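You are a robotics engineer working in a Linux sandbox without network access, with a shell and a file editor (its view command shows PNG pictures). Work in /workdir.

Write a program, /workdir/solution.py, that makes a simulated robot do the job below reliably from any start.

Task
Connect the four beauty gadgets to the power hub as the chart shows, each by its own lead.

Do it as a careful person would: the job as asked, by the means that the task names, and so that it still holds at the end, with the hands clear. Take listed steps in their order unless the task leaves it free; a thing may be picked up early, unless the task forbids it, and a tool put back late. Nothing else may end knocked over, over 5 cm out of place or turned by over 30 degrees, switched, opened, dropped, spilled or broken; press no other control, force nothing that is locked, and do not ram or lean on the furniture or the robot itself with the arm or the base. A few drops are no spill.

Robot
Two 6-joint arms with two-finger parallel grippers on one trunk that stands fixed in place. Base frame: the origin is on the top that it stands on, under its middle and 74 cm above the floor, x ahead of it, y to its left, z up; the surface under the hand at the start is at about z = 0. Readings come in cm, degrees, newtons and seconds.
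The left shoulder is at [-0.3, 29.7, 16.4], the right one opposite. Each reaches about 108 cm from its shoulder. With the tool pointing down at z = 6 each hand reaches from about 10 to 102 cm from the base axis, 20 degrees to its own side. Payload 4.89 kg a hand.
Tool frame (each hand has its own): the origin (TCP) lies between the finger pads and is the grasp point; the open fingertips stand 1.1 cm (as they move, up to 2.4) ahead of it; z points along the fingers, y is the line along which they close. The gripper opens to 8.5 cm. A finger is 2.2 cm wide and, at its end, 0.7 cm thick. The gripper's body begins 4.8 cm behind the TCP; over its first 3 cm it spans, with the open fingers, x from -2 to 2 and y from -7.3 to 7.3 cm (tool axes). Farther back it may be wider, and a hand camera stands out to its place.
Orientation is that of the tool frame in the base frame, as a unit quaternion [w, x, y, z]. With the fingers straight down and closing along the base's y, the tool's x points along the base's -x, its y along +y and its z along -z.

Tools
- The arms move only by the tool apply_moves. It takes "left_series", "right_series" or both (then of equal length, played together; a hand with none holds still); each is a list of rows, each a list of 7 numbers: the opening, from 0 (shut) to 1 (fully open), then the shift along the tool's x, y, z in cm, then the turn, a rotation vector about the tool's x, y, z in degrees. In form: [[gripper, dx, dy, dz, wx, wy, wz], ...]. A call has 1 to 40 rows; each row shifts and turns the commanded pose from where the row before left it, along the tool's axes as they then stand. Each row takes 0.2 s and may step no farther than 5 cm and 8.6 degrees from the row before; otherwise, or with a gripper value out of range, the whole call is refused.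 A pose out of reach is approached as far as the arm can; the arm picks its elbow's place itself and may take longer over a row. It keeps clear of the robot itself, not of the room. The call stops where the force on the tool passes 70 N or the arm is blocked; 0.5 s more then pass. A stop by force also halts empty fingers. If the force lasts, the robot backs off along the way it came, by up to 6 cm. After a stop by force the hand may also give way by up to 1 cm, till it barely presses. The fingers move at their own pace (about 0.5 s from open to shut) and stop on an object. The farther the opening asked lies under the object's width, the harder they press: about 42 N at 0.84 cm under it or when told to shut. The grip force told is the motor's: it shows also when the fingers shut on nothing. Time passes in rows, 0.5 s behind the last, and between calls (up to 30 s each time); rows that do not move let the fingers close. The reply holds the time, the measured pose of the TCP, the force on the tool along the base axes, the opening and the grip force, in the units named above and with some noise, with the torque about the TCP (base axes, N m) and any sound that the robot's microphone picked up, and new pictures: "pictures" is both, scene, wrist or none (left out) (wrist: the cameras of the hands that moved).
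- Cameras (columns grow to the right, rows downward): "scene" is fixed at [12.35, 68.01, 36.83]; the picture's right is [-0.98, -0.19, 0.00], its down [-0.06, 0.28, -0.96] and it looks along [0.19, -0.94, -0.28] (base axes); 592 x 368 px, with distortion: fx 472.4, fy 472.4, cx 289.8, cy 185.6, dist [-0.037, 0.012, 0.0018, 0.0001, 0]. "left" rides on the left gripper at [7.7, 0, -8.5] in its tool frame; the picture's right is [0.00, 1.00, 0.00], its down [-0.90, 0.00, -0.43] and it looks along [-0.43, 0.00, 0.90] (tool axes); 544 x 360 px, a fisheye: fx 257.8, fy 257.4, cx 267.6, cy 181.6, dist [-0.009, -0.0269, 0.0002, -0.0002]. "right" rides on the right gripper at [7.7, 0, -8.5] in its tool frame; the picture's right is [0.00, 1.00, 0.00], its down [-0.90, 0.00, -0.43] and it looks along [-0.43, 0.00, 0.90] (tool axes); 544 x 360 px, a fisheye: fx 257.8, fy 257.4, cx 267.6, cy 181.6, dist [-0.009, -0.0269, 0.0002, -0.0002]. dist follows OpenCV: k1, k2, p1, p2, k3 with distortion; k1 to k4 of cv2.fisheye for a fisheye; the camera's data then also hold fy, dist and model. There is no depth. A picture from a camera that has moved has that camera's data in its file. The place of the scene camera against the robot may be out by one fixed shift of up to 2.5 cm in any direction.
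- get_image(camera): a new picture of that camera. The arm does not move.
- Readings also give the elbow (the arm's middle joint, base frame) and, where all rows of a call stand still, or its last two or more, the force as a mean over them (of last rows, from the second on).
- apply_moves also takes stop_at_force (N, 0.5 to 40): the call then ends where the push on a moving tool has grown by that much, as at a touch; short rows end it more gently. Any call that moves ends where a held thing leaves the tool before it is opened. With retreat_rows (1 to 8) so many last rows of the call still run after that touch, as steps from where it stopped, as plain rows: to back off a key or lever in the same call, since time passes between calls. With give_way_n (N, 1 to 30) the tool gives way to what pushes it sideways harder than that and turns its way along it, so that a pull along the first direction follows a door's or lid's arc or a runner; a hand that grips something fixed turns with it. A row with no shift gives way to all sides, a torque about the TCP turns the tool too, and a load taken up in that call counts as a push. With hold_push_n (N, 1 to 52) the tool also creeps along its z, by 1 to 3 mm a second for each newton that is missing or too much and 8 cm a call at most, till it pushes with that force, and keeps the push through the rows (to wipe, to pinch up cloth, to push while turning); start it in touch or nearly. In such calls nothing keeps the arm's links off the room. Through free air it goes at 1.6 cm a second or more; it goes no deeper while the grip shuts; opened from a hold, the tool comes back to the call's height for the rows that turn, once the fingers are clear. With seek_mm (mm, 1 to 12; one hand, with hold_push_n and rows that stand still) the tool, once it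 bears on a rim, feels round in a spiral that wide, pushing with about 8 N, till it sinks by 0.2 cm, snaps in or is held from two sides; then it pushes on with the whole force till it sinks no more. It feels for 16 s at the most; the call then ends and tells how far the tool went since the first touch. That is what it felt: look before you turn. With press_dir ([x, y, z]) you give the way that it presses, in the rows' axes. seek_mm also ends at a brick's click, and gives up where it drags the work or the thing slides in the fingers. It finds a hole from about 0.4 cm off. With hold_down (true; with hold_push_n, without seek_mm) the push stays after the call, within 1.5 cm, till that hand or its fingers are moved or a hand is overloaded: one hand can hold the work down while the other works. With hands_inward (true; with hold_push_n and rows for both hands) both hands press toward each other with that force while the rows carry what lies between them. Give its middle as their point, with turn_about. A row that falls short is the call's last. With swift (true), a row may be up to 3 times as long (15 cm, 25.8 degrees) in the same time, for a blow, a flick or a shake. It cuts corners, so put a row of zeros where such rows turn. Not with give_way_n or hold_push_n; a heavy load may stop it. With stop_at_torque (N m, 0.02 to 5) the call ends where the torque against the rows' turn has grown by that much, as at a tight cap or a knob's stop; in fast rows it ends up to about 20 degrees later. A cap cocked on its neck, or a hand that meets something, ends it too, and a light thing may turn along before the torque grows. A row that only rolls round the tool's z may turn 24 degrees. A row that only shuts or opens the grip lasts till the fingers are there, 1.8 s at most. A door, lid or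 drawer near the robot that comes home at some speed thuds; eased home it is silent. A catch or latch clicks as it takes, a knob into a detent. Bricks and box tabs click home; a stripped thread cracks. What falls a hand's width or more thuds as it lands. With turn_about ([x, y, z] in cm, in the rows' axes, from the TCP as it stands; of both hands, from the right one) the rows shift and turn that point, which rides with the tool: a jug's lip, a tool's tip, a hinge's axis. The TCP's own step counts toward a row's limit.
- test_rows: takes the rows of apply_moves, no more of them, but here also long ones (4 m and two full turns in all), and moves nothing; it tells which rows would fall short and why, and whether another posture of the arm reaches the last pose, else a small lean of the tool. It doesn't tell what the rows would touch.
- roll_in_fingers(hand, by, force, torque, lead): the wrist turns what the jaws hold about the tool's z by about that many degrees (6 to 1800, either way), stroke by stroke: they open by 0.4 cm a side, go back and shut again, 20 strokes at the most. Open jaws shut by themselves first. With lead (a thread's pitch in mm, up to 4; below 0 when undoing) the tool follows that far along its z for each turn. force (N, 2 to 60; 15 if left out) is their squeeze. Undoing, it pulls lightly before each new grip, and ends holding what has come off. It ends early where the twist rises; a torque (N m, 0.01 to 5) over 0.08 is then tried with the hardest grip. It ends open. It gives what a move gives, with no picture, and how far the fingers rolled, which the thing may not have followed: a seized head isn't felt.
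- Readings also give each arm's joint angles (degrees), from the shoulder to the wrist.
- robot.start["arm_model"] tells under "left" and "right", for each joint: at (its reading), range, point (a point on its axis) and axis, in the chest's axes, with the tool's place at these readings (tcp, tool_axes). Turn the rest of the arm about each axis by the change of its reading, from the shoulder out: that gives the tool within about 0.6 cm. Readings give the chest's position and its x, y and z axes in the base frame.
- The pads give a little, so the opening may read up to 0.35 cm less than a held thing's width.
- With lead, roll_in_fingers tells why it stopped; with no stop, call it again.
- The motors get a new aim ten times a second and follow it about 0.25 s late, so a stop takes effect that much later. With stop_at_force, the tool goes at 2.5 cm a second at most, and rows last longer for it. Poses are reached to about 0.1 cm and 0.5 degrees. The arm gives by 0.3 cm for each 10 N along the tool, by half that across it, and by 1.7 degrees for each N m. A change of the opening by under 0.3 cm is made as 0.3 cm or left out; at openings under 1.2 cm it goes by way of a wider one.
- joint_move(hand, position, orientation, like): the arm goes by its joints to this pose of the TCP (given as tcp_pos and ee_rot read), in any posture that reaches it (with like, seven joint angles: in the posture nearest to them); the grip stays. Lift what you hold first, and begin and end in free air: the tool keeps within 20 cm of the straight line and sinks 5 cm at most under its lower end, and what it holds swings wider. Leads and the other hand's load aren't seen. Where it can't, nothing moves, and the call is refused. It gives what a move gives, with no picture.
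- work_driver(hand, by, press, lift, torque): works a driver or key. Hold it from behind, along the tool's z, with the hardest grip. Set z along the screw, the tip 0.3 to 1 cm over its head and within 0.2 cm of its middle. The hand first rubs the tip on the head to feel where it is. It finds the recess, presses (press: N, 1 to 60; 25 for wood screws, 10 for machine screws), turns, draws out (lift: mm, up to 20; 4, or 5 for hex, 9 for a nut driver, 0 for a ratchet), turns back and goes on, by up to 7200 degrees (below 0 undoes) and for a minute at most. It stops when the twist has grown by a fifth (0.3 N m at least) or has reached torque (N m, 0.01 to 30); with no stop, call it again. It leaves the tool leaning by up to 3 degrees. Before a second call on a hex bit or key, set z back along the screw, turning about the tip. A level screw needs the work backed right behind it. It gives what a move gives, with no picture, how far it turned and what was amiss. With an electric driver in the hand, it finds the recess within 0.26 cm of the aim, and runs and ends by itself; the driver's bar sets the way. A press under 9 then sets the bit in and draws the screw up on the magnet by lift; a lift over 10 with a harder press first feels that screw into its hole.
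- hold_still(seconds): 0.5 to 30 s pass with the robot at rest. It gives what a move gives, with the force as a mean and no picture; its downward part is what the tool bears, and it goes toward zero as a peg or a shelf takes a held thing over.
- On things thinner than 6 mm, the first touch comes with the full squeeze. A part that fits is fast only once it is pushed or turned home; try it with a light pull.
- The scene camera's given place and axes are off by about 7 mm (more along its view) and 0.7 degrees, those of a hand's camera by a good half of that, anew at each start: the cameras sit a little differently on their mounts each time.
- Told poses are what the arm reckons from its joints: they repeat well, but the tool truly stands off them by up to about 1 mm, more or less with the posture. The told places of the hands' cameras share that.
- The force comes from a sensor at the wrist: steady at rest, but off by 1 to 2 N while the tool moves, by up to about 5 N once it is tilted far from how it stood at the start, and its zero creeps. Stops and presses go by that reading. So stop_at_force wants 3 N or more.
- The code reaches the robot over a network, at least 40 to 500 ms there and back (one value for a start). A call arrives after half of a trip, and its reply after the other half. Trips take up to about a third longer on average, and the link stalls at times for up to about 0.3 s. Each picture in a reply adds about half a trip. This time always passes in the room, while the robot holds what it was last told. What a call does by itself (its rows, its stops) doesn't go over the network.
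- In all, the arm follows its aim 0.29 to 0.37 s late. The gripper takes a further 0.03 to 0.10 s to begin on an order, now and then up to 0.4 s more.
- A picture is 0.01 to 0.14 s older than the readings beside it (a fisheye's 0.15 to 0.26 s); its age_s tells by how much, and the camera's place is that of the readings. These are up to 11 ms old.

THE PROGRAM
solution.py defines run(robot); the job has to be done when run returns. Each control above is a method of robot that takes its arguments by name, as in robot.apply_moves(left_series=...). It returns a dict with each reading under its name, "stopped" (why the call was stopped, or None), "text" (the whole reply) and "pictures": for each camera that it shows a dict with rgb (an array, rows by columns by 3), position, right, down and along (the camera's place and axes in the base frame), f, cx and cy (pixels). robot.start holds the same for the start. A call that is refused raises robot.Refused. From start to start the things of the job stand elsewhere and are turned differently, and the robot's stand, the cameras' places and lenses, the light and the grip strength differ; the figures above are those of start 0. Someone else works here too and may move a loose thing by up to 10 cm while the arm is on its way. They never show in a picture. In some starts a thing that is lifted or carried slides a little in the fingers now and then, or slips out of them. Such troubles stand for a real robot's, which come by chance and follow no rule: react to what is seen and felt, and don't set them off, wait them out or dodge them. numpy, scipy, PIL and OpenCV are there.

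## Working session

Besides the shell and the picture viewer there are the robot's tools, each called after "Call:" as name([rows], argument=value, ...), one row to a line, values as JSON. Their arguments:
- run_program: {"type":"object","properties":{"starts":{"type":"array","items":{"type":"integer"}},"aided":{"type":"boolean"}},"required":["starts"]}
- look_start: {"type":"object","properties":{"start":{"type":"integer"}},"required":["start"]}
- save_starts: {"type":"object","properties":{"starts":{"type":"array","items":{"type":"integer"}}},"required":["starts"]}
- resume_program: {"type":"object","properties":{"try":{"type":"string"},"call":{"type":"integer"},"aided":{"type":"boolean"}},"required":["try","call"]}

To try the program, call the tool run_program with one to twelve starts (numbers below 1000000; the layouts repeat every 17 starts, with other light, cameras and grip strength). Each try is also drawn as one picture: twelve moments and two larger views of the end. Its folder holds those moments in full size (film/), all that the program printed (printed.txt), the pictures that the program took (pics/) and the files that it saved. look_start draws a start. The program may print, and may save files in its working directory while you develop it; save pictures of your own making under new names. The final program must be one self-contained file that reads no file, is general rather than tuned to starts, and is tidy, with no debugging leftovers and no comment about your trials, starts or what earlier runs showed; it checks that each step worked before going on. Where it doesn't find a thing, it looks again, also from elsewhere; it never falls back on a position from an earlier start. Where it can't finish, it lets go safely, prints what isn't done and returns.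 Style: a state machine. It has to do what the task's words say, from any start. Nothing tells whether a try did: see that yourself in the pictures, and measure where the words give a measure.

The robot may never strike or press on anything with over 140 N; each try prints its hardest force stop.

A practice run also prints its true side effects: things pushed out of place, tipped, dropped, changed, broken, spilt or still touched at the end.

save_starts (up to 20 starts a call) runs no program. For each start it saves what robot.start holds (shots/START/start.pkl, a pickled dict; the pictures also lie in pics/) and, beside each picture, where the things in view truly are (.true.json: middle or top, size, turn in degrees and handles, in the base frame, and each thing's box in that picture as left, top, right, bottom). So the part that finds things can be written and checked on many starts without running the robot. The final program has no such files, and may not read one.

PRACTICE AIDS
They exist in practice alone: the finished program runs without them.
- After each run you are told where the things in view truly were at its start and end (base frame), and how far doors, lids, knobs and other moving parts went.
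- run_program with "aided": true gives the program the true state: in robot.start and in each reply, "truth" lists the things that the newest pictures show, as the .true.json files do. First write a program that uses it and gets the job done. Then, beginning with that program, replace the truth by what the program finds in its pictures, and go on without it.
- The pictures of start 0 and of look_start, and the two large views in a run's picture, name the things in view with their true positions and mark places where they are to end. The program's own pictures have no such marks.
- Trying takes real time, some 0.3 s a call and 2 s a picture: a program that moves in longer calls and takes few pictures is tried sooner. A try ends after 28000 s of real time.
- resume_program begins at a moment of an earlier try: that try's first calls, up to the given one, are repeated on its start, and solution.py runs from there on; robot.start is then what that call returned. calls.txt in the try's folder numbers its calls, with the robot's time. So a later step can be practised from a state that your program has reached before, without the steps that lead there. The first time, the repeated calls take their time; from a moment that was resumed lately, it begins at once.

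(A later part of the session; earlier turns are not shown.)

View /workdir/view/s2.png

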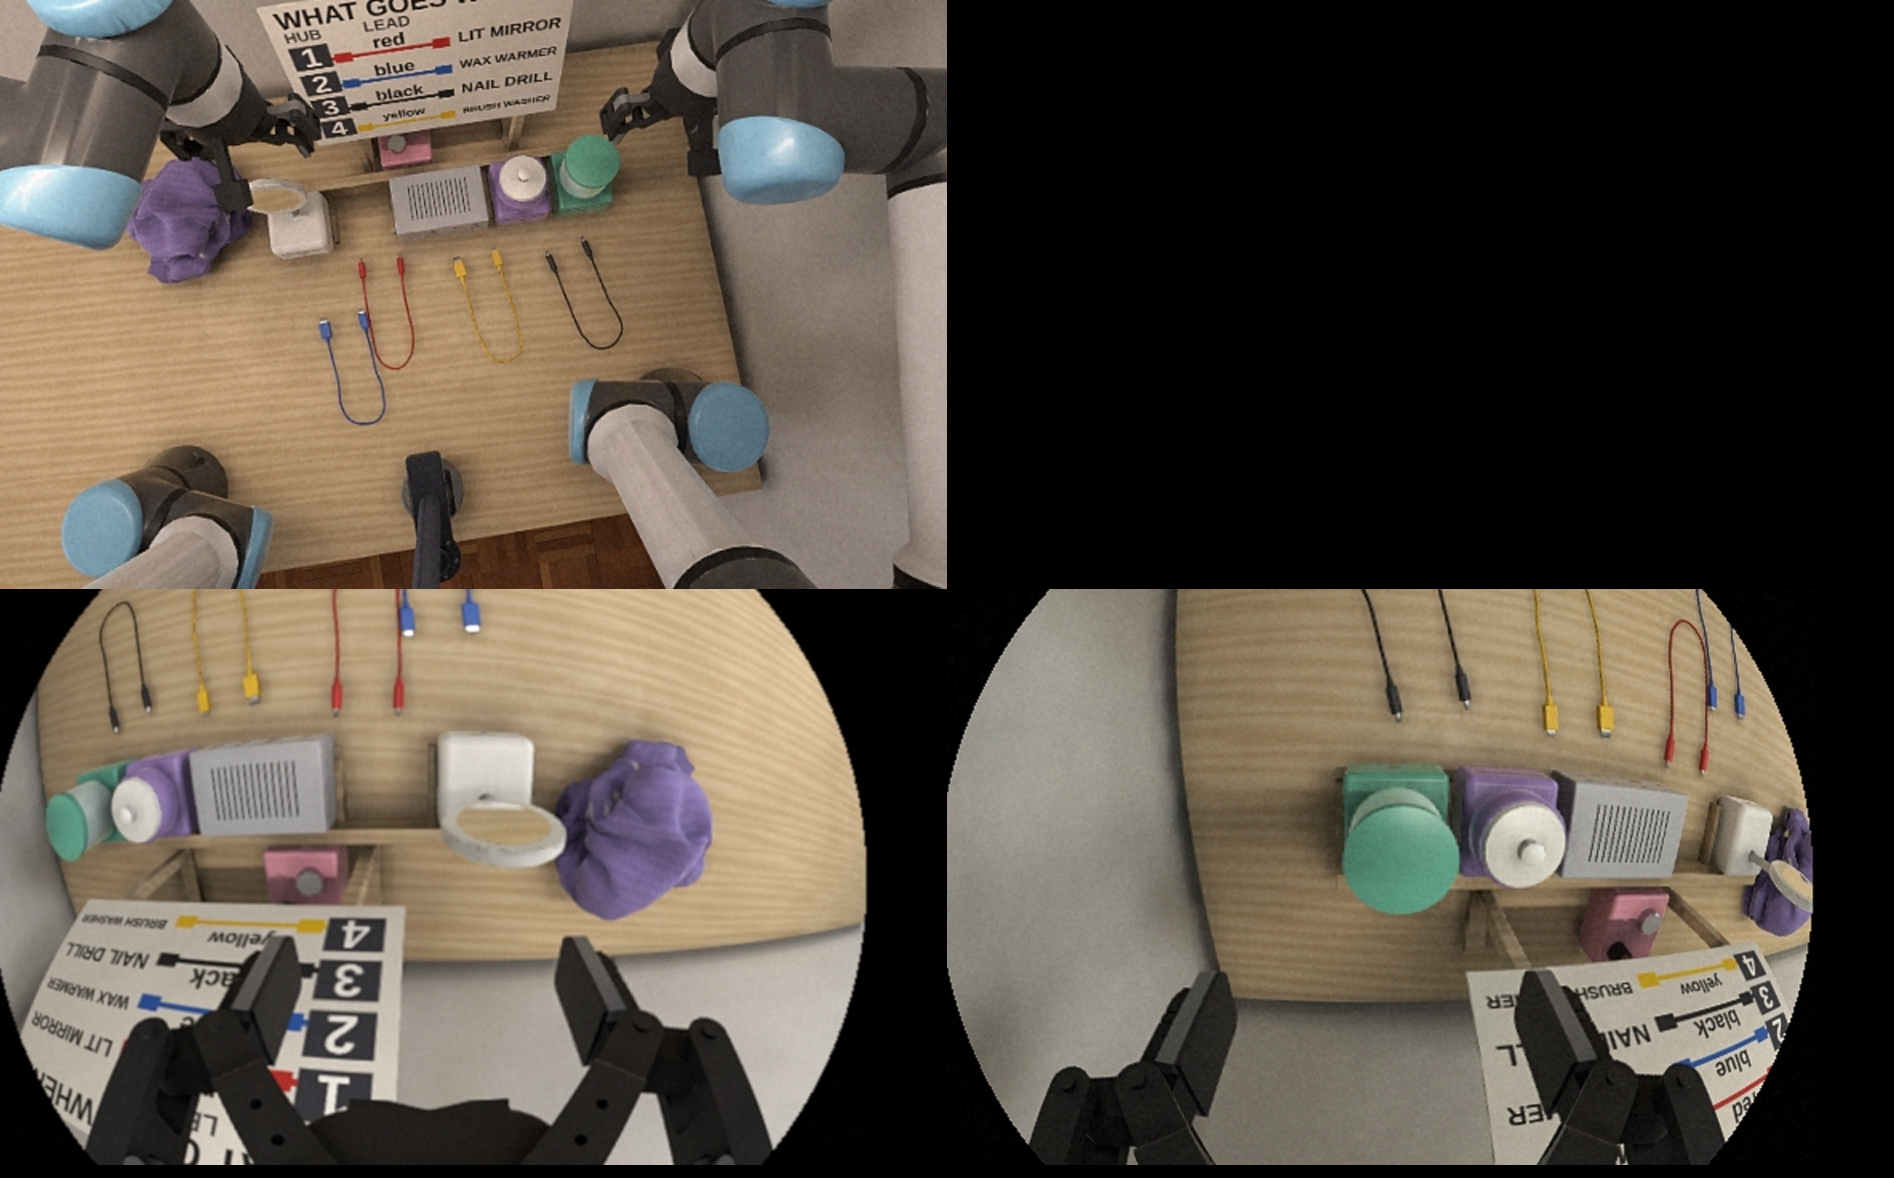

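View /workdir/view/s4.png

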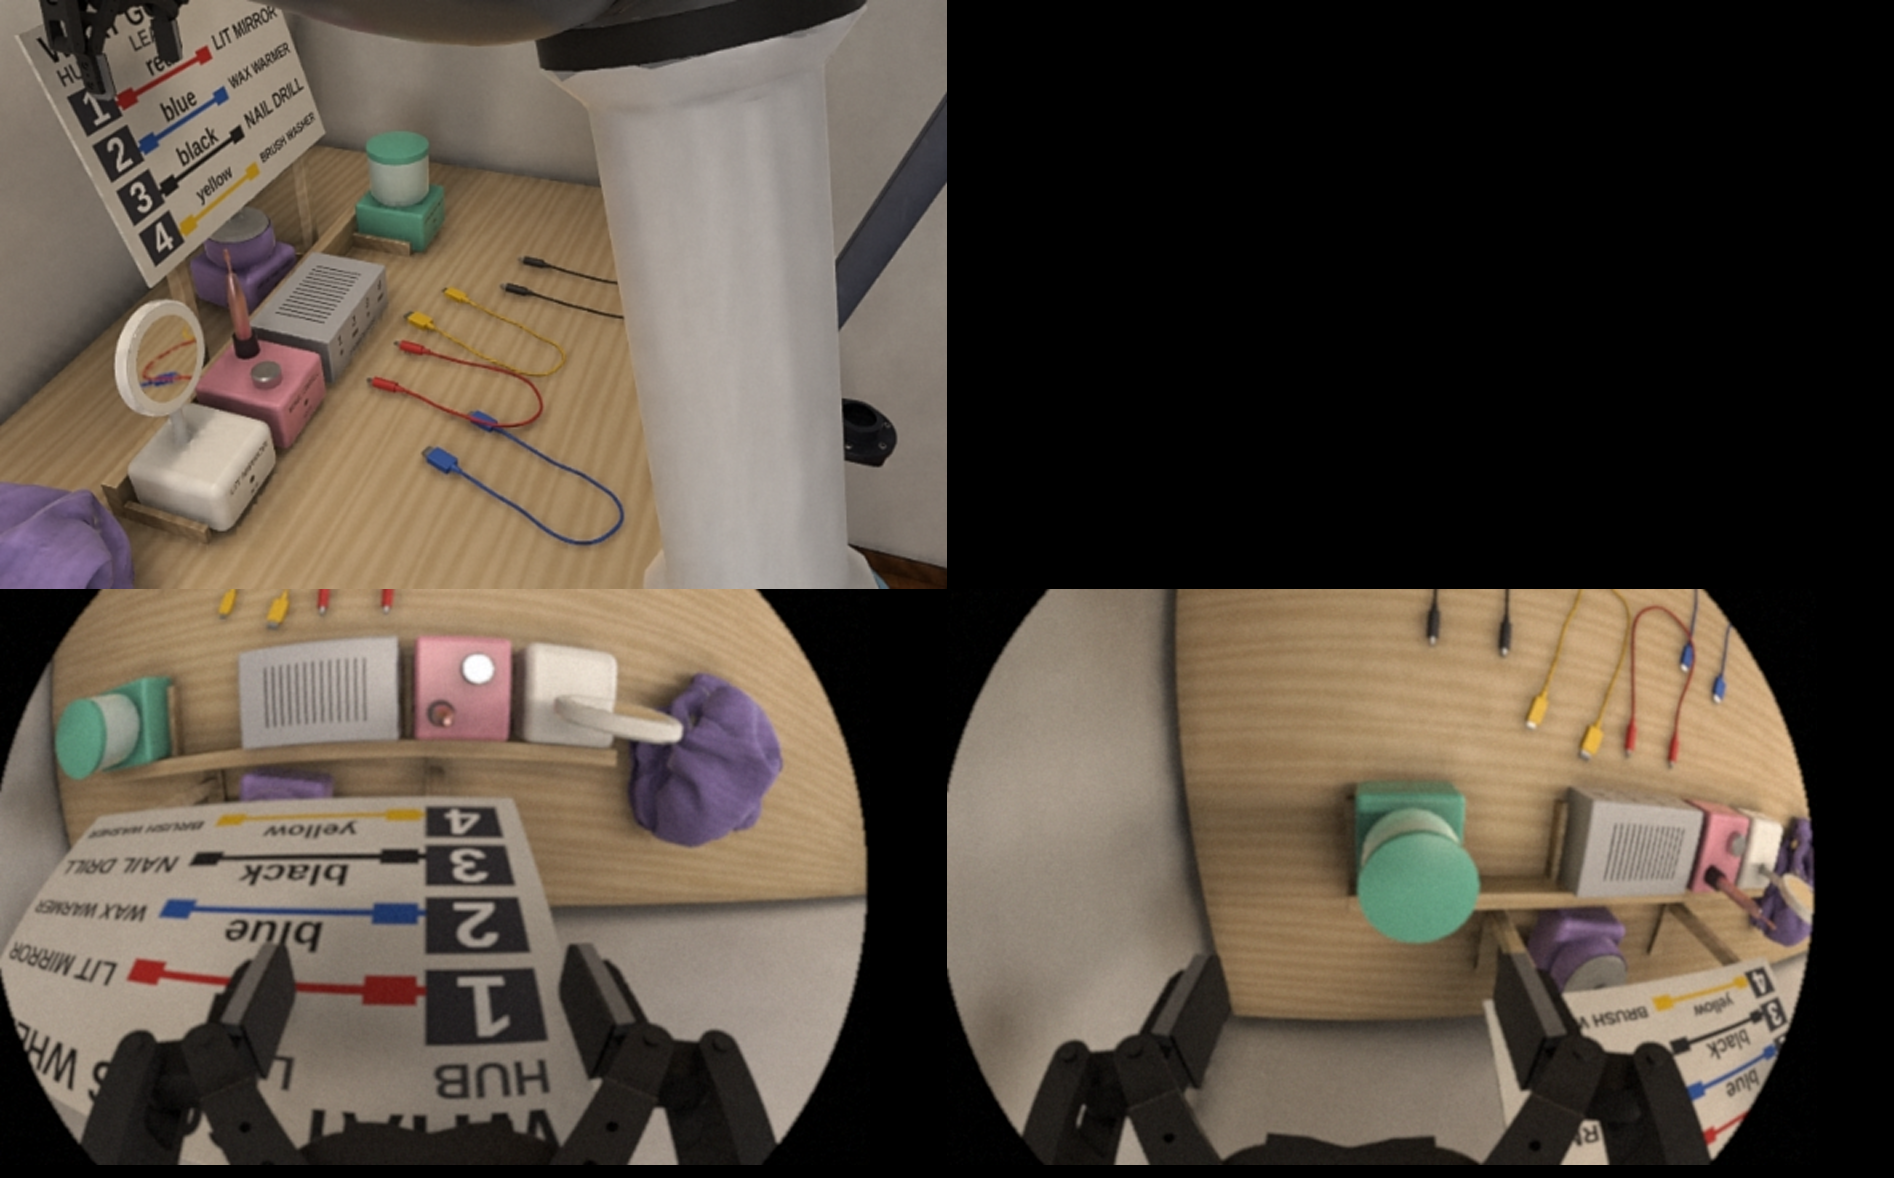

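```bash
mkdir -p /workdir/dev; cd /workdir; cat > dev/base0.py <<'EOF'
import numpy as np, cv2, pickle, time
from scipy.spatial.transform import Rotation as Rot

def quat_R(q): return Rot.from_quat([q[1],q[2],q[3],q[0]]).as_matrix()
DOWN=np.array([[-1,0,0],[0,1,0],[0,0,-1.]])
def tool_R(yaw,pitch,roll=0):
    return Rot.from_euler('ZYX',[yaw,-pitch,roll],degrees=True).as_matrix()@DOWN

class Bot:
    def __init__(s,robot):
        s.r=robot; s.last=robot.start; s.grip={'left':1.,'right':1.}; s.n=0
    def pose(s,h): return np.array(s.last[h+'_tcp_pos'],float),quat_R(s.last[h+'_ee_rot'])
    def rows(s,h,p,R,step=4.,turn=8.,g=None):
        p0,R0=s.pose(h); p=np.array(p,float)
        rv=Rot.from_matrix(R0.T@R).as_rotvec()
        n=int(max(1,np.ceil(np.linalg.norm(p-p0)/step),np.ceil(np.degrees(np.linalg.norm(rv))/turn)))
        out=[];Rk=R0
        for k in range(n):
            out.append([s.grip[h],*map(float,Rk.T@(p-p0)/n),*map(float,np.degrees(rv)/n)])
            Rk=Rk@Rot.from_rotvec(rv/n).as_matrix()
        return out
    def move(s,h,p,R,g=None,step=4.,turn=8.,**kw):
        if g is not None: s.grip[h]=g
        rows=s.rows(h,p,R,step,turn)
        s.last=s.r.apply_moves(**{h+'_series':rows},**kw)
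        if s.last['stopped']: print('STOP',s.last['stopped'])
        return s.last
    def snap(s,h,name):
        o=s.r.get_image(camera=h)
        pickle.dump({'pic':o['pictures'][h],'last':{k:v for k,v in s.last.items() if k!='pictures'},'o':{k:v for k,v in o.items() if k!='pictures'}},open(name+'.pkl','wb'))
        return o
EOF
cat dev/base0.py > solution.py; cat >> solution.py <<'EOF'
def run(robot):
    b=Bot(robot)
    t=time.time()
    b.move('left',[30,10,30],tool_R(0,0)); print(b.last['text'])
    o=b.snap('left','over'); print(o.keys()); print(o['text'])
    b.move('right',[30,-30,30],tool_R(0,0)); b.snap('right','over_r')
    b.move('right',[30,-45,30],tool_R(0,0));
    for i,y in enumerate([15.8,5.2,-8.5]):
        b.move('left',[36,y,8],tool_R(0,20)); b.r.hold_still(seconds=0.5); print(b.last['text']); b.snap('left',f'front{i}')
    b.move('left',[30,16,5],tool_R(13,20),g=0.4); b.r.hold_still(seconds=0.5); b.snap('left','plug0')
    b.move('left',[31,9.4,5],tool_R(13,20),g=0.4); b.r.hold_still(seconds=0.5); b.snap('left','plug1')
    b.move('left',[30,1.1,5],tool_R(6,20),g=0.14); b.r.hold_still(seconds=0.5); b.snap('left','plug2')
    b.move('left',[38,-8,12],tool_R(0,0),g=1)
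    b.move('left',[38,5,14],tool_R(-60,-20),g=1); b.snap('left','back')
    b.move('left',[30,25,25],tool_R(0,0))
    for i,y in enumerate([-33,-22.4]):
        b.move('right',[36,y,8],tool_R(0,20)); b.r.hold_still(seconds=0.5); print(b.last['text']); b.snap('right',f'frontr{i}')
    print(time.time()-t)
EOF
```

```text
(no output)
```

Call:
run_program(starts=[0], aided=true)

```text
start 0: the program ran to its end; ended at 41 s after 33 calls; force stops 0; side effects: none; picture: runs/003_start0/film.png
truly, at the start (base frame, cm): red lead middle [20.2, -3.4, 0.2]; red plug middle [31.1, -5.7, 0.6], turned -84.0 degrees; red plug middle [30.3, 1.1, 0.6], turned -84.0 degrees; blue lead middle [21.2, 10.3, 0.2]; blue plug middle [30.6, 16.0, 0.5], turned -77.0 degrees; blue plug middle [32.0, 9.4, 0.5], turned -77.0 degrees; black lead middle [21.9, -31.9, 0.2]; black plug middle [32.9, -31.5, 0.6], turned -70.0 degrees; black plug middle [30.6, -25.1, 0.6], turned -70.0 degrees; yellow lead middle [22.6, -18.0, 0.2]; yellow plug middle [32.8, -13.7, 0.5], turned -85.0 degrees; yellow plug middle [33.2, -20.5, 0.5], turned -85.0 degrees; brush washer middle [47.5, -33.0, 7.1], turned -90.0 degrees; nail drill middle [47.5, 5.2, 9.4], turned -90.0 degrees; lit mirror middle [47.5, 15.8, 10.5], turned -90.0 degrees; wax warmer middle [47.5, -22.4, 6.3], turned -90.0 degrees
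truly, at the end (base frame, cm): red lead middle [20.2, -3.4, 0.2]; red plug middle [31.1, -5.7, 0.6], turned -84.0 degrees; red plug middle [30.3, 1.1, 0.6], turned -84.0 degrees; blue lead middle [21.2, 10.3, 0.2]; blue plug middle [30.6, 16.0, 0.5], turned -77.0 degrees; blue plug middle [32.0, 9.4, 0.5], turned -77.0 degrees; black lead middle [21.9, -31.9, 0.2]; black plug middle [32.9, -31.5, 0.6], turned -70.0 degrees; black plug middle [30.6, -25.1, 0.6], turned -70.0 degrees; yellow lead middle [22.6, -18.0, 0.2]; yellow plug middle [32.8, -13.7, 0.5], turned -85.0 degrees; yellow plug middle [33.2, -20.5, 0.5], turned -85.0 degrees; wax warmer middle [47.5, -22.4, 6.3], turned -90.0 degrees; brush washer middle [47.5, -33.0, 7.1], turned -90.0 degrees; power hub middle [47.5, -8.5, 3.1], turned -90.0 degrees; lit mirror middle [47.5, 15.8, 10.5], turned -90.0 degrees
on: [0.0, -0.0, 16.41]
chest axes: [[1.0, 0.0, 0.0], [0.0, 1.0, 0.0], [0.0, 0.0, 1.0]]
time_s: 14.9
left_tcp_pos: [35.94, -8.48, 8.1]
left_ee_rot: [0.175, 0.001, 0.985, -0.003]
left_wrist_force: [-0.4, 0.5, -0.3]
left_moment: [-0.08, -0.08, -0.03]
left_width: 8.52
left_grasp_force: 0.2
left_joint angles: [52.6, 21.2, 0.0, 113.2, 147.2, 105.8, 50.8]
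left_elbow: [14.8, 29.38, 56.01]
right_tcp_pos: [29.9, -45.05, 29.99]
right_ee_rot: [-0.003, 0.003, 1.0, 0.001]
right_wrist_force: [0.2, 0.4, -0.1]
right_moment: [-0.06, 0.03, 0.0]
right_width: 8.52
right_grasp_force: 0.0
right_joint angles: [-40.8, -42.1, 0.0, 122.8, 80.4, 90.1, -40.5]
right_elbow: [-15.1, -22.81, 47.91]
left joints allow a turn about the tool's z of: [220.0, -120.0]
chest position: [0.0, -0.0, 16.41]
chest axes: [[1.0, 0.0, 0.0], [0.0, 1.0, 0.0], [0.0, 0.0, 1.0]]
time_s: 35.9
left_tcp_pos: [29.84, 24.94, 24.94]
left_ee_rot: [0.003, -0.003, 1.0, 0.003]
left_wrist_force: [0.0, 0.3, -0.6]
left_moment: [-0.03, -0.01, 0.0]
left_width: 8.48
left_grasp_force: 0.1
left_joint angles: [8.7, -32.8, 0.0, 127.2, 94.6, 90.4, 9.0]
left_elbow: [-16.89, 44.79, 52.1]
right_tcp_pos: [35.89, -33.19, 8.55]
right_ee_rot: [0.17, 0.001, 0.985, 0.001]
right_wrist_force: [-0.7, -1.0, -0.4]
right_moment: [0.14, -0.12, 0.03]
right_width: 8.52
right_grasp_force: 0.0
right_joint angles: [-12.8, -27.1, 0.0, 159.0, 151.0, 85.7, -12.0]
right_elbow: [-12.81, -36.99, 54.2]
right hand out of reach, approached as far as the arm can: row 7 (row 7: the arm would meet the robot's body; short by 0.6 cm and 0.0 degrees)
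right joints allow a turn about the tool's z of: [180.0, -160.0]
chest position: [0.0, -0.0, 16.41]
chest axes: [[1.0, 0.0, 0.0], [0.0, 1.0, 0.0], [0.0, 0.0, 1.0]]
time_s: 39.0
left_tcp_pos: [29.84, 24.95, 24.94]
left_ee_rot: [0.003, -0.003, 1.0, 0.003]
left_wrist_force: [0.2, 0.2, -0.9]
left_moment: [-0.02, 0.02, 0.0]
left_width: 8.48
left_grasp_force: 0.1
left_joint angles: [8.7, -32.8, 0.0, 127.2, 94.6, 90.4, 9.1]
left_elbow: [-16.89, 44.79, 52.1]
right_tcp_pos: [35.97, -22.36, 7.99]
right_ee_rot: [0.175, -0.002, 0.985, -0.001]
right_wrist_force: [-1.0, -1.1, -0.7]
right_moment: [0.17, -0.18, 0.03]
right_width: 8.52
right_grasp_force: 0.1
right_joint angles: [15.0, -10.4, 0.0, 152.3, 161.4, 95.2, 13.8]
right_elbow: [-1.58, -43.3, 58.21]
right joints allow a turn about the tool's z of: [160.0, -180.0]
chest position: [0.0, -0.0, 16.41]
chest axes: [[1.0, 0.0, 0.0], [0.0, 1.0, 0.0], [0.0, 0.0, 1.0]]
36.33538246154785
```

```bash
cd /workdir; ls -R runs/003_start0 | head -70; head -60 runs/003_start0/printed.txt; cat runs/003_start0/calls.txt | head -20
```

```text
runs/003_start0:
back.pkl
calls.txt
film
film.png
front0.pkl
front1.pkl
front2.pkl
frontr0.pkl
frontr1.pkl
over.pkl
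over_r.pkl
pics
plug0.pkl
plug1.pkl
plug2.pkl
printed.txt
solution.py

runs/003_start0/film:
00_0s.png
01_7s.png
02_7s.png
03_12s.png
04_19s.png
05_19s.png
06_25s.png
07_25s.png
08_30s.png
09_36s.png
10_36s.png
11_41s.png

runs/003_start0/pics:
000_left.json
000_left.png
000_right.json
000_right.png
000_scene.json
000_scene.png
002_left.json
002_left.png
004_right.json
004_right.png
009_left.json
009_left.png
013_left.json
013_left.png
016_left.json
016_left.png
020_left.json
020_left.png
023_left.json
023_left.png
027_left.json
027_left.png
031_left.json
031_left.png
036_right.json
036_right.png
039_right.json
039_right.png
time_s: 1.8
left_tcp_pos: [30.02, 10.06, 29.97]
left_ee_rot: [0.001, -0.002, 1.0, 0.0]
left_wrist_force: [0.5, 0.0, 0.0]
left_moment: [0.02, 0.06, 0.01]
left_width: 8.52
left_grasp_force: 0.0
left_joint angles: [33.5, -15.6, 0.0, 110.2, 94.7, 90.0, 33.7]
left_elbow: [-3.89, 47.7, 57.29]
right_tcp_pos: [54.93, -39.08, 27.46]
right_ee_rot: [0.0, -0.001, 1.0, -0.001]
right_wrist_force: [-0.1, -0.1, 0.3]
right_moment: [0.02, -0.01, 0.0]
right_width: 8.52
right_grasp_force: 0.0
right_joint angles: [-12.4, -1.8, 0.0, 102.4, 100.6, 90.1, -12.5]
right_elbow: [4.77, -41.01, 58.89]
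left joints allow a turn about the tool's z of: [200.0, -140.0]
chest position: [0.0, -0.0, 16.41]
chest axes: [[1.0, 0.0001, 0.0], [-0.0001, 1.0, 0.0], [0.0, 0.0, 1.0]]
dict_keys(['stopped', 'text', 'taken', 'truth', 'pictures'])
taken
time_s: 8.6
left_tcp_pos: [35.95, 15.78, 8.09]
left_ee_rot: [0.173, 0.001, 0.985, 0.001]
left_wrist_force: [0.6, -0.4, -0.2]
left_moment: [0.05, 0.04, 0.03]
left_width: 8.52
left_grasp_force: 0.2
left_joint angles: [27.2, -2.9, 0.0, 145.3, 160.3, 99.0, 25.6]
left_elbow: [3.82, 42.29, 58.9]
right_tcp_pos: [29.9, -45.04, 29.99]
right_ee_rot: [-0.003, 0.003, 1.0, 0.001]
right_wrist_force: [0.0, 0.3, 0.2]
right_moment: [-0.04, 0.01, 0.0]
right_width: 8.52
right_grasp_force: 0.0
right_joint angles: [-40.9, -42.1, 0.0, 122.8, 80.4, 90.1, -40.5]
right_elbow: [-15.1, -22.81, 47.91]
left joints allow a turn about the tool's z of: [200.0, -150.0]
chest position: [0.0, -0.0, 16.41]
chest axes: [[1.0, 0.0, 0.0], [0.0, 1.0, 0.0], [0.0, 0.0, 1.0]]
time_s: 11.7
left_tcp_pos: [36.07, 5.14, 7.95]
left_ee_rot: [0.174, 0.001, 0.985, 0.002]
left_wrist_force: [0.0, 0.0, -0.4]
left_moment: [0.0, -0.05, 0.0]
left_width: 8.52
left_grasp_force: 0.1
left_joint angles: [41.3, 8.5, 0.0, 132.3, 156.0, 103.3, 39.4]
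left_elbow: [10.29, 37.29, 58.42]
right_tcp_pos: [29.9, -45.05, 29.99]
right_ee_rot: [-0.003, 0.003, 1.0, 0.001]
right_wrist_force: [0.0, 0.6, 0.0]
right_moment: [-0.08, 0.01, 0.01]
right_width: 8.52
right_grasp_force: 0.0
right_joint angles: [-40.8, -42.1, 0.0, 122.8, 80.4, 90.1, -40.5]
right_elbow: [-15.1, -22.81, 47.91]
left joints allow a turn about the tool's z of: [210.0, -130.0]
1 1.8 s apply_moves
2 2.0 s get_image
3 4.5 s apply_moves
4 4.7 s get_image
5 6.5 s apply_moves
6 8.6 s apply_moves
7 9.8 s hold_still
8 10.1 s get_image
9 11.7 s apply_moves
10 12.9 s hold_still
11 13.1 s get_image
12 14.9 s apply_moves
13 16.1 s hold_still
14 16.4 s get_image
15 18.8 s apply_moves
16 20.0 s hold_still
17 20.2 s get_image
18 21.7 s apply_moves
19 22.9 s hold_still
20 23.1 s get_image
```

View /workdir/runs/003_start0/film.png

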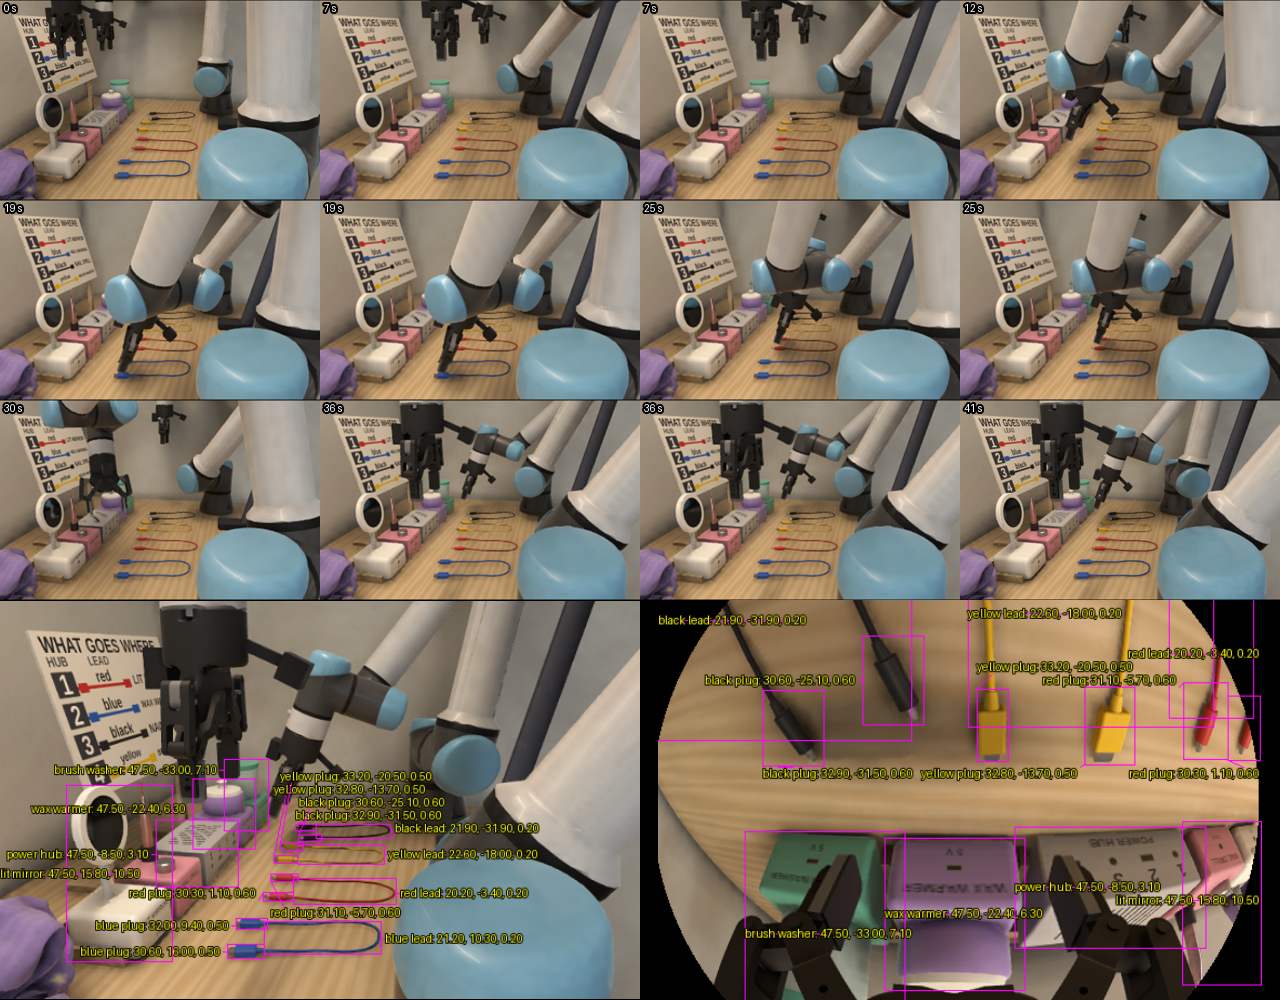

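```bash
cd /workdir; cat > dev/mont.py <<'EOF'
import sys,cv2,pickle,numpy as np
def load(f):
    if f.endswith('.pkl'):
        d=pickle.load(open(f,'rb')); return np.ascontiguousarray(d['pic']['rgb'][:,:,::-1])
    return cv2.imread(f)
def mont(ims,out,cols=2,s=1.7,rot=True,names=None):
    ims=[cv2.resize(im[::-1,::-1] if rot else im,None,fx=s,fy=s,interpolation=cv2.INTER_CUBIC) for im in ims]
    H=max(i.shape[0] for i in ims);W=max(i.shape[1] for i in ims)
    rows=-(-len(ims)//cols)
    o=np.zeros((rows*H,cols*W,3),np.uint8)
    for k,im in enumerate(ims):
        r,c=divmod(k,cols); o[r*H:r*H+im.shape[0],c*W:c*W+im.shape[1]]=im
        if names: cv2.putText(o,names[k],(c*W+3,r*H+16),0,0.5,(0,255,255),1)
    cv2.imwrite(out,o)
if __name__=='__main__':
    out,cols,s=sys.argv[1],int(sys.argv[2]),float(sys.argv[3])
    mont([load(f) for f in sys.argv[4:]],out,cols,s,names=[f.split('/')[-1] for f in sys.argv[4:]])
EOF
R=runs/003_start0; python3 dev/mont.py view/a.png 2 1.7 $R/front0.pkl $R/front1.pkl $R/front2.pkl $R/frontr0.pkl;  python3 dev/mont.py view/b.png 2 1.7 $R/plug0.pkl $R/plug1.pkl $R/plug2.pkl $R/back.pkl
```

```text
(no output)
```

View /workdir/view/a.png

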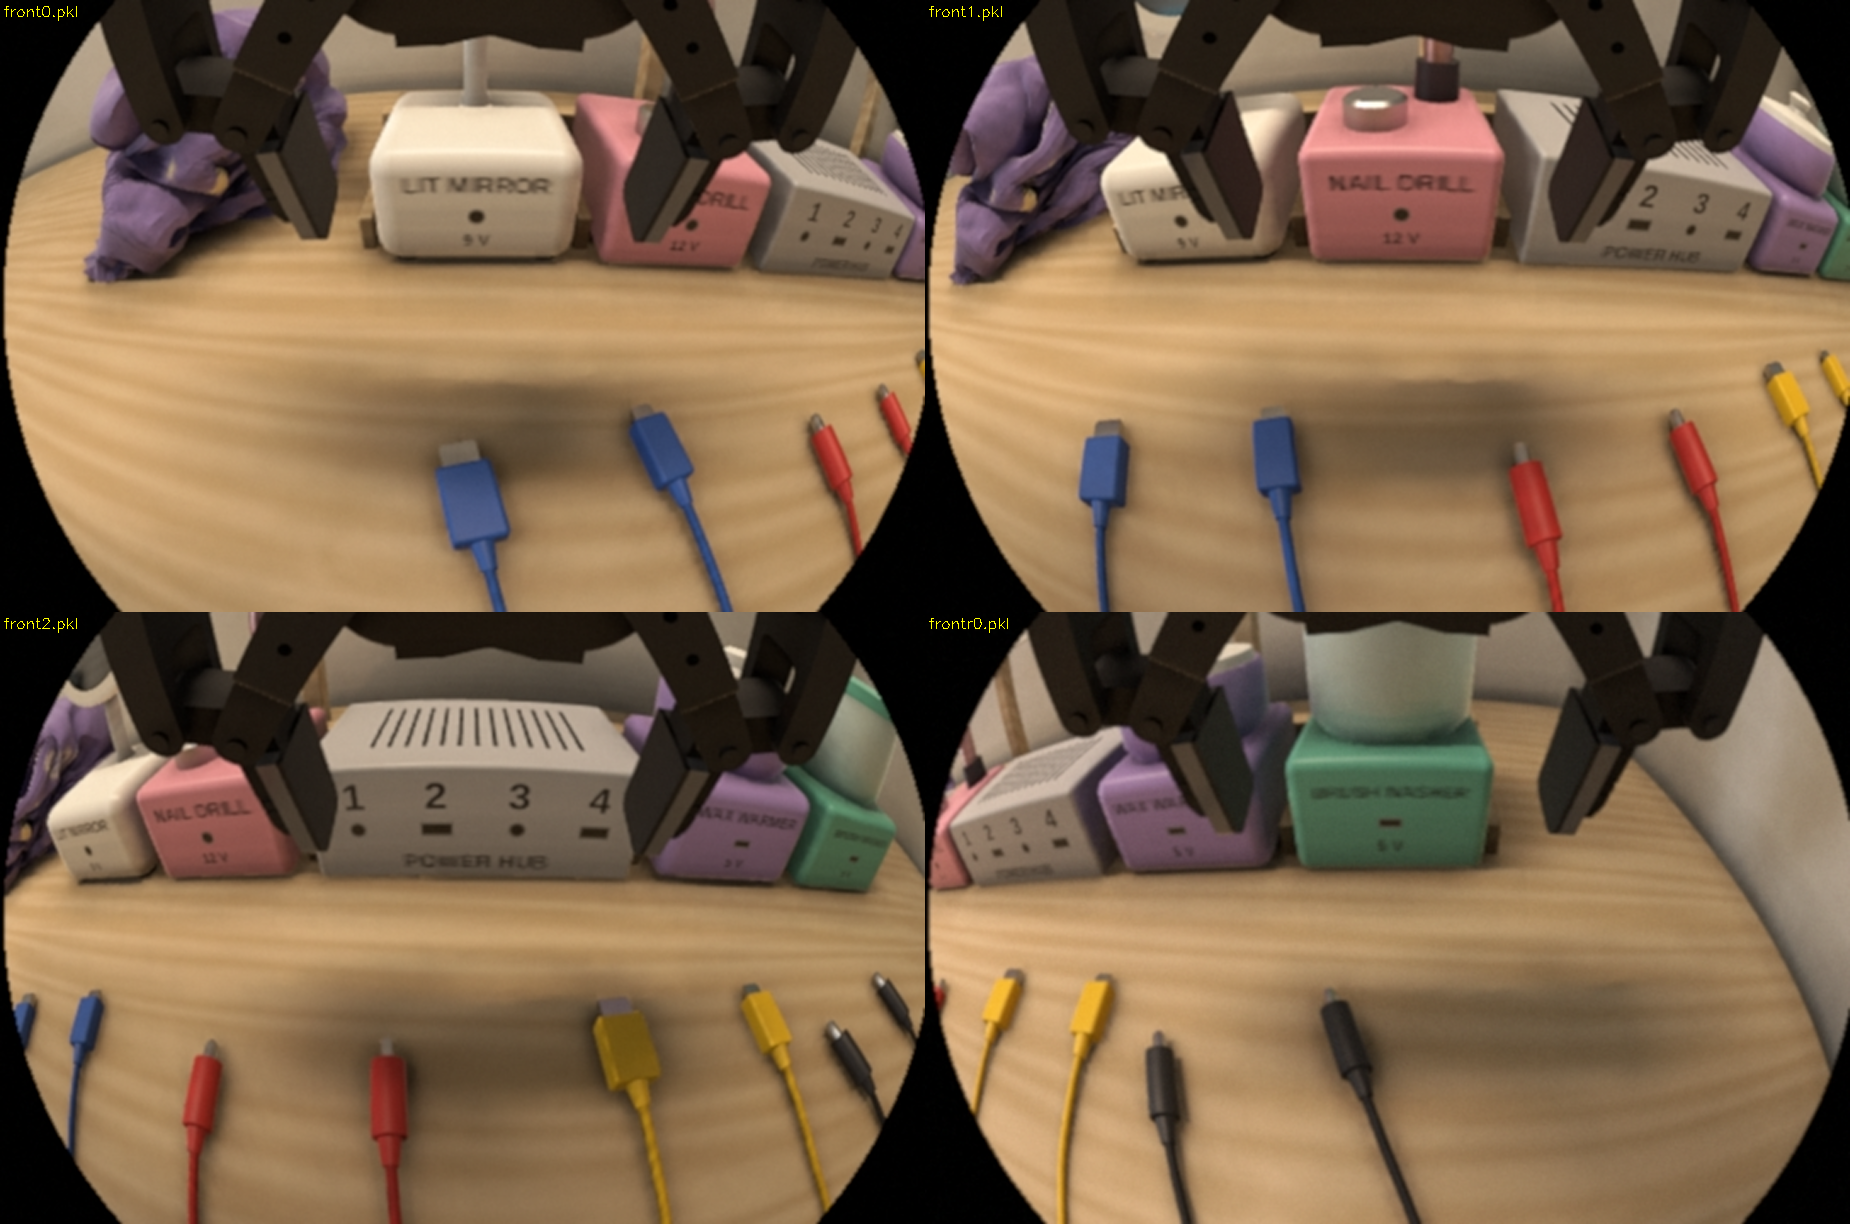

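View /workdir/view/b.png

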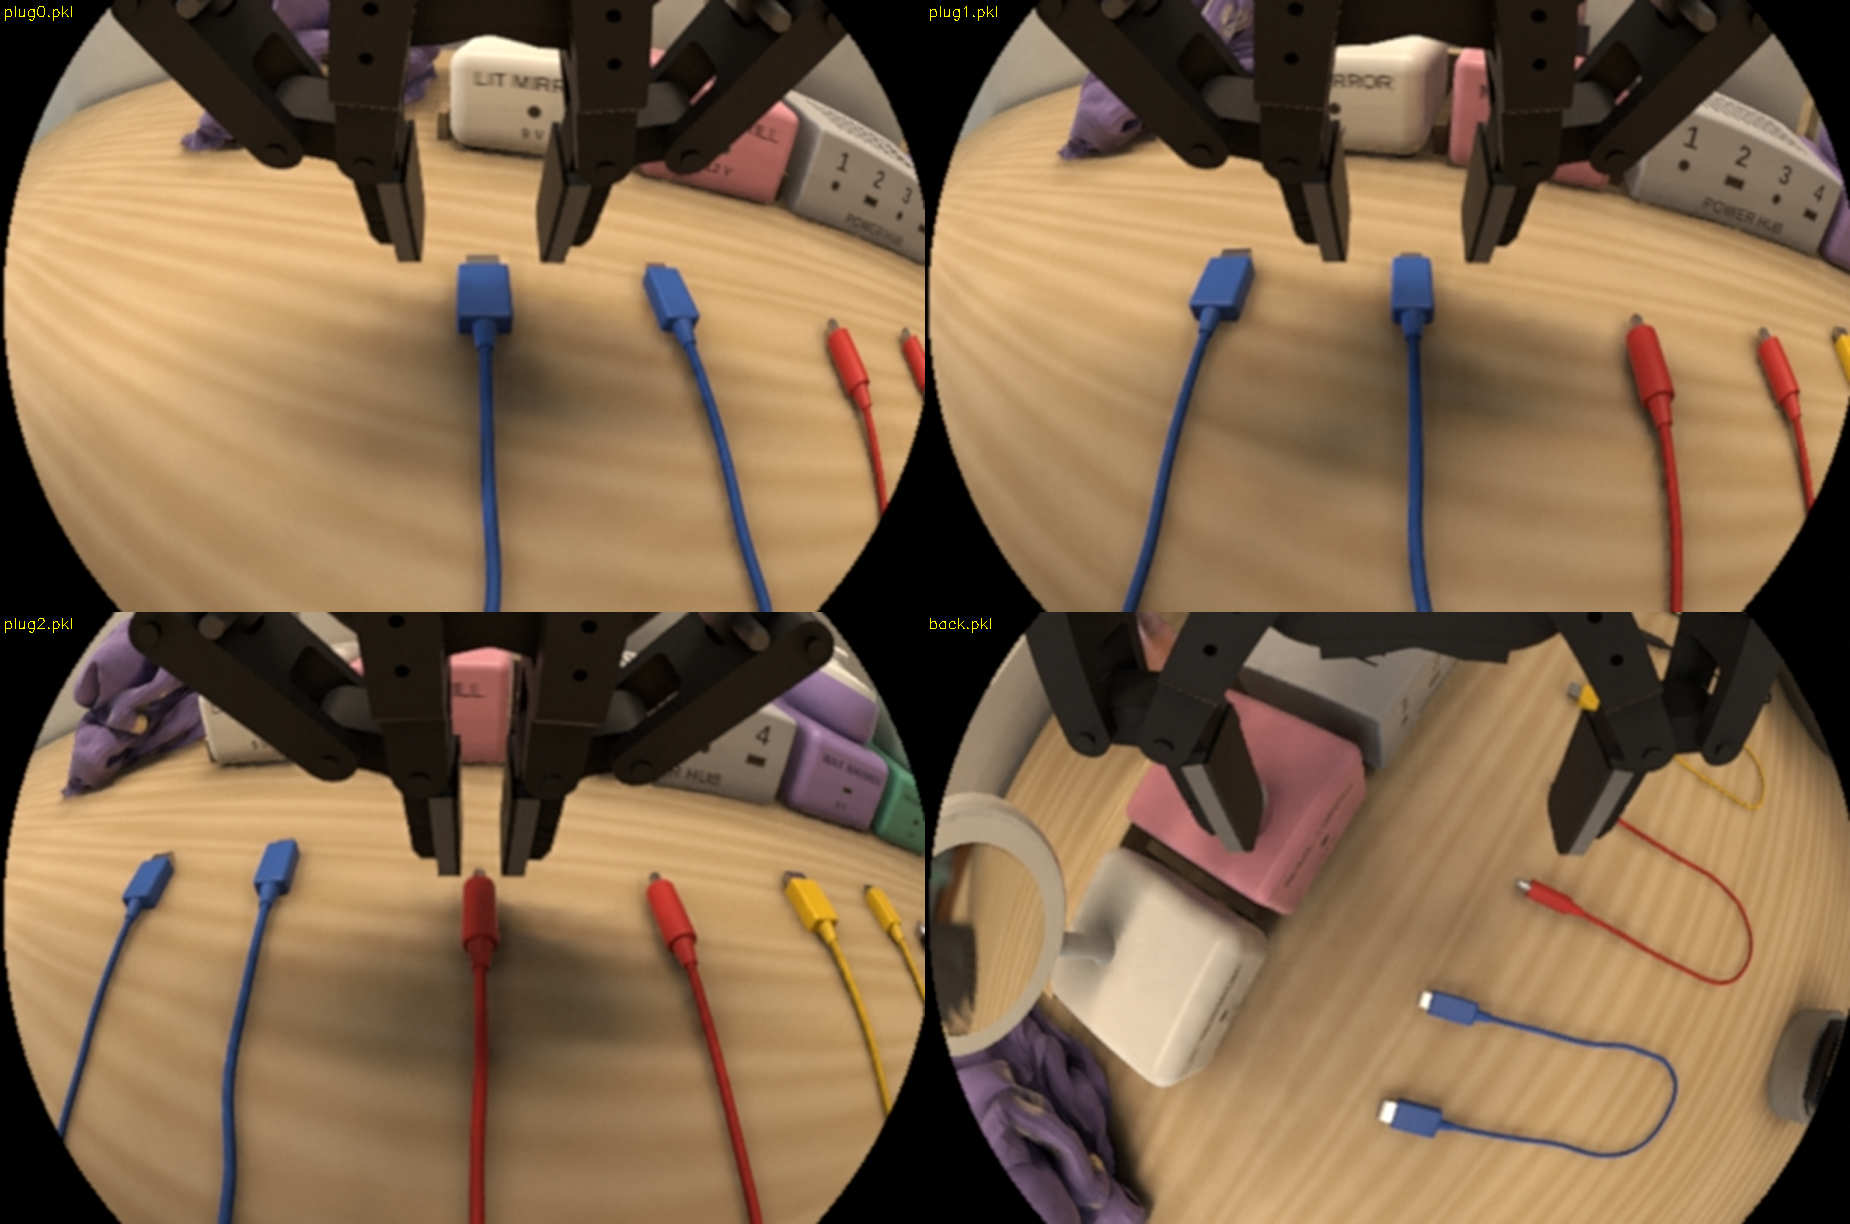

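```bash
cd /workdir; cat > dev/cam0.py <<'EOF'
import numpy as np, cv2, pickle
def project(p,P):
    P=np.asarray(P,float); d=P-p['position']
    x=d@p['right'];y=d@p['down'];z=d@p['along']
    k=p['dist']
    if p['model']=='fisheye':
        r=np.hypot(x,y)+1e-12; th=np.arctan2(r,z); t2=th*th
        s=th*(1+t2*(k[0]+t2*(k[1]+t2*(k[2]+t2*k[3]))))/r
        return np.stack([p['f']*s*x+p['cx'],p['fy']*s*y+p['cy']],-1)
    a=x/z;b=y/z;r2=a*a+b*b;s=1+r2*(k[0]+r2*(k[1]+r2*k[4]))
    return np.stack([p['f']*(a*s+2*k[2]*a*b+k[3]*(r2+2*a*a))+p['cx'],p['fy']*(b*s+k[2]*(r2+2*b*b)+2*k[3]*a*b)+p['cy']],-1)
def rect(p,O,U,V,w,h,res):
    u,v=np.meshgrid(np.arange(int(w/res))*res,np.arange(int(h/res))*res)
    P=np.array(O)+u[...,None]*np.array(U)+v[...,None]*np.array(V)
    m=project(p,P).astype(np.float32)
    return cv2.remap(np.ascontiguousarray(p['rgb'][:,:,::-1]),m[...,0],m[...,1],cv2.INTER_CUBIC)
def grid(im,res,step=1):
    im=im.copy()
    for i in range(0,im.shape[1],int(round(step/res))):
        for j in range(0,im.shape[0],int(round(step/res))): cv2.circle(im,(i,j),1,(0,255,0),-1)
    return im
EOF
python3 -c "
import sys; sys.path.insert(0,'dev')
from cam0 import *
R='runs/003_start0/'
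L=lambda n: pickle.load(open(R+n+'.pkl','rb'))['pic']
print({k:v for k,v in L('front0').items() if k!='rgb'})
rows=[]
for n,y in [('front0',15.8),('front1',5.2),('front2',-8.5),('frontr0',-33),('frontr1',-22.4)]:
    rows.append(grid(rect(L(n),[42.5,y+9,7],[0,-1,0],[0,0,-1],18,8,0.025),0.025))
p=L('back')
rows.append(grid(rect(p,[26,18,0.5],[1,0,0],[0,-1,0],18,8,0.025),0.025))
cv2.imwrite('view/a.png',np.vstack([np.hstack(rows[i:i+2]) for i in (0,2,4)]))
"
```

```text
{'position': array([25.87, 15.81, 13.46]), 'right': array([ 3.3e-03,  1.0e+00, -3.0e-04]), 'down': array([ 0.7005, -0.0022,  0.7137]), 'along': array([ 0.7136, -0.0025, -0.7005]), 'f': 257.8, 'cx': 267.6, 'cy': 181.6, 'fy': 257.4, 'dist': array([-0.009 , -0.0269,  0.0002, -0.0002]), 'model': 'fisheye', 'age_s': 0.183}
```

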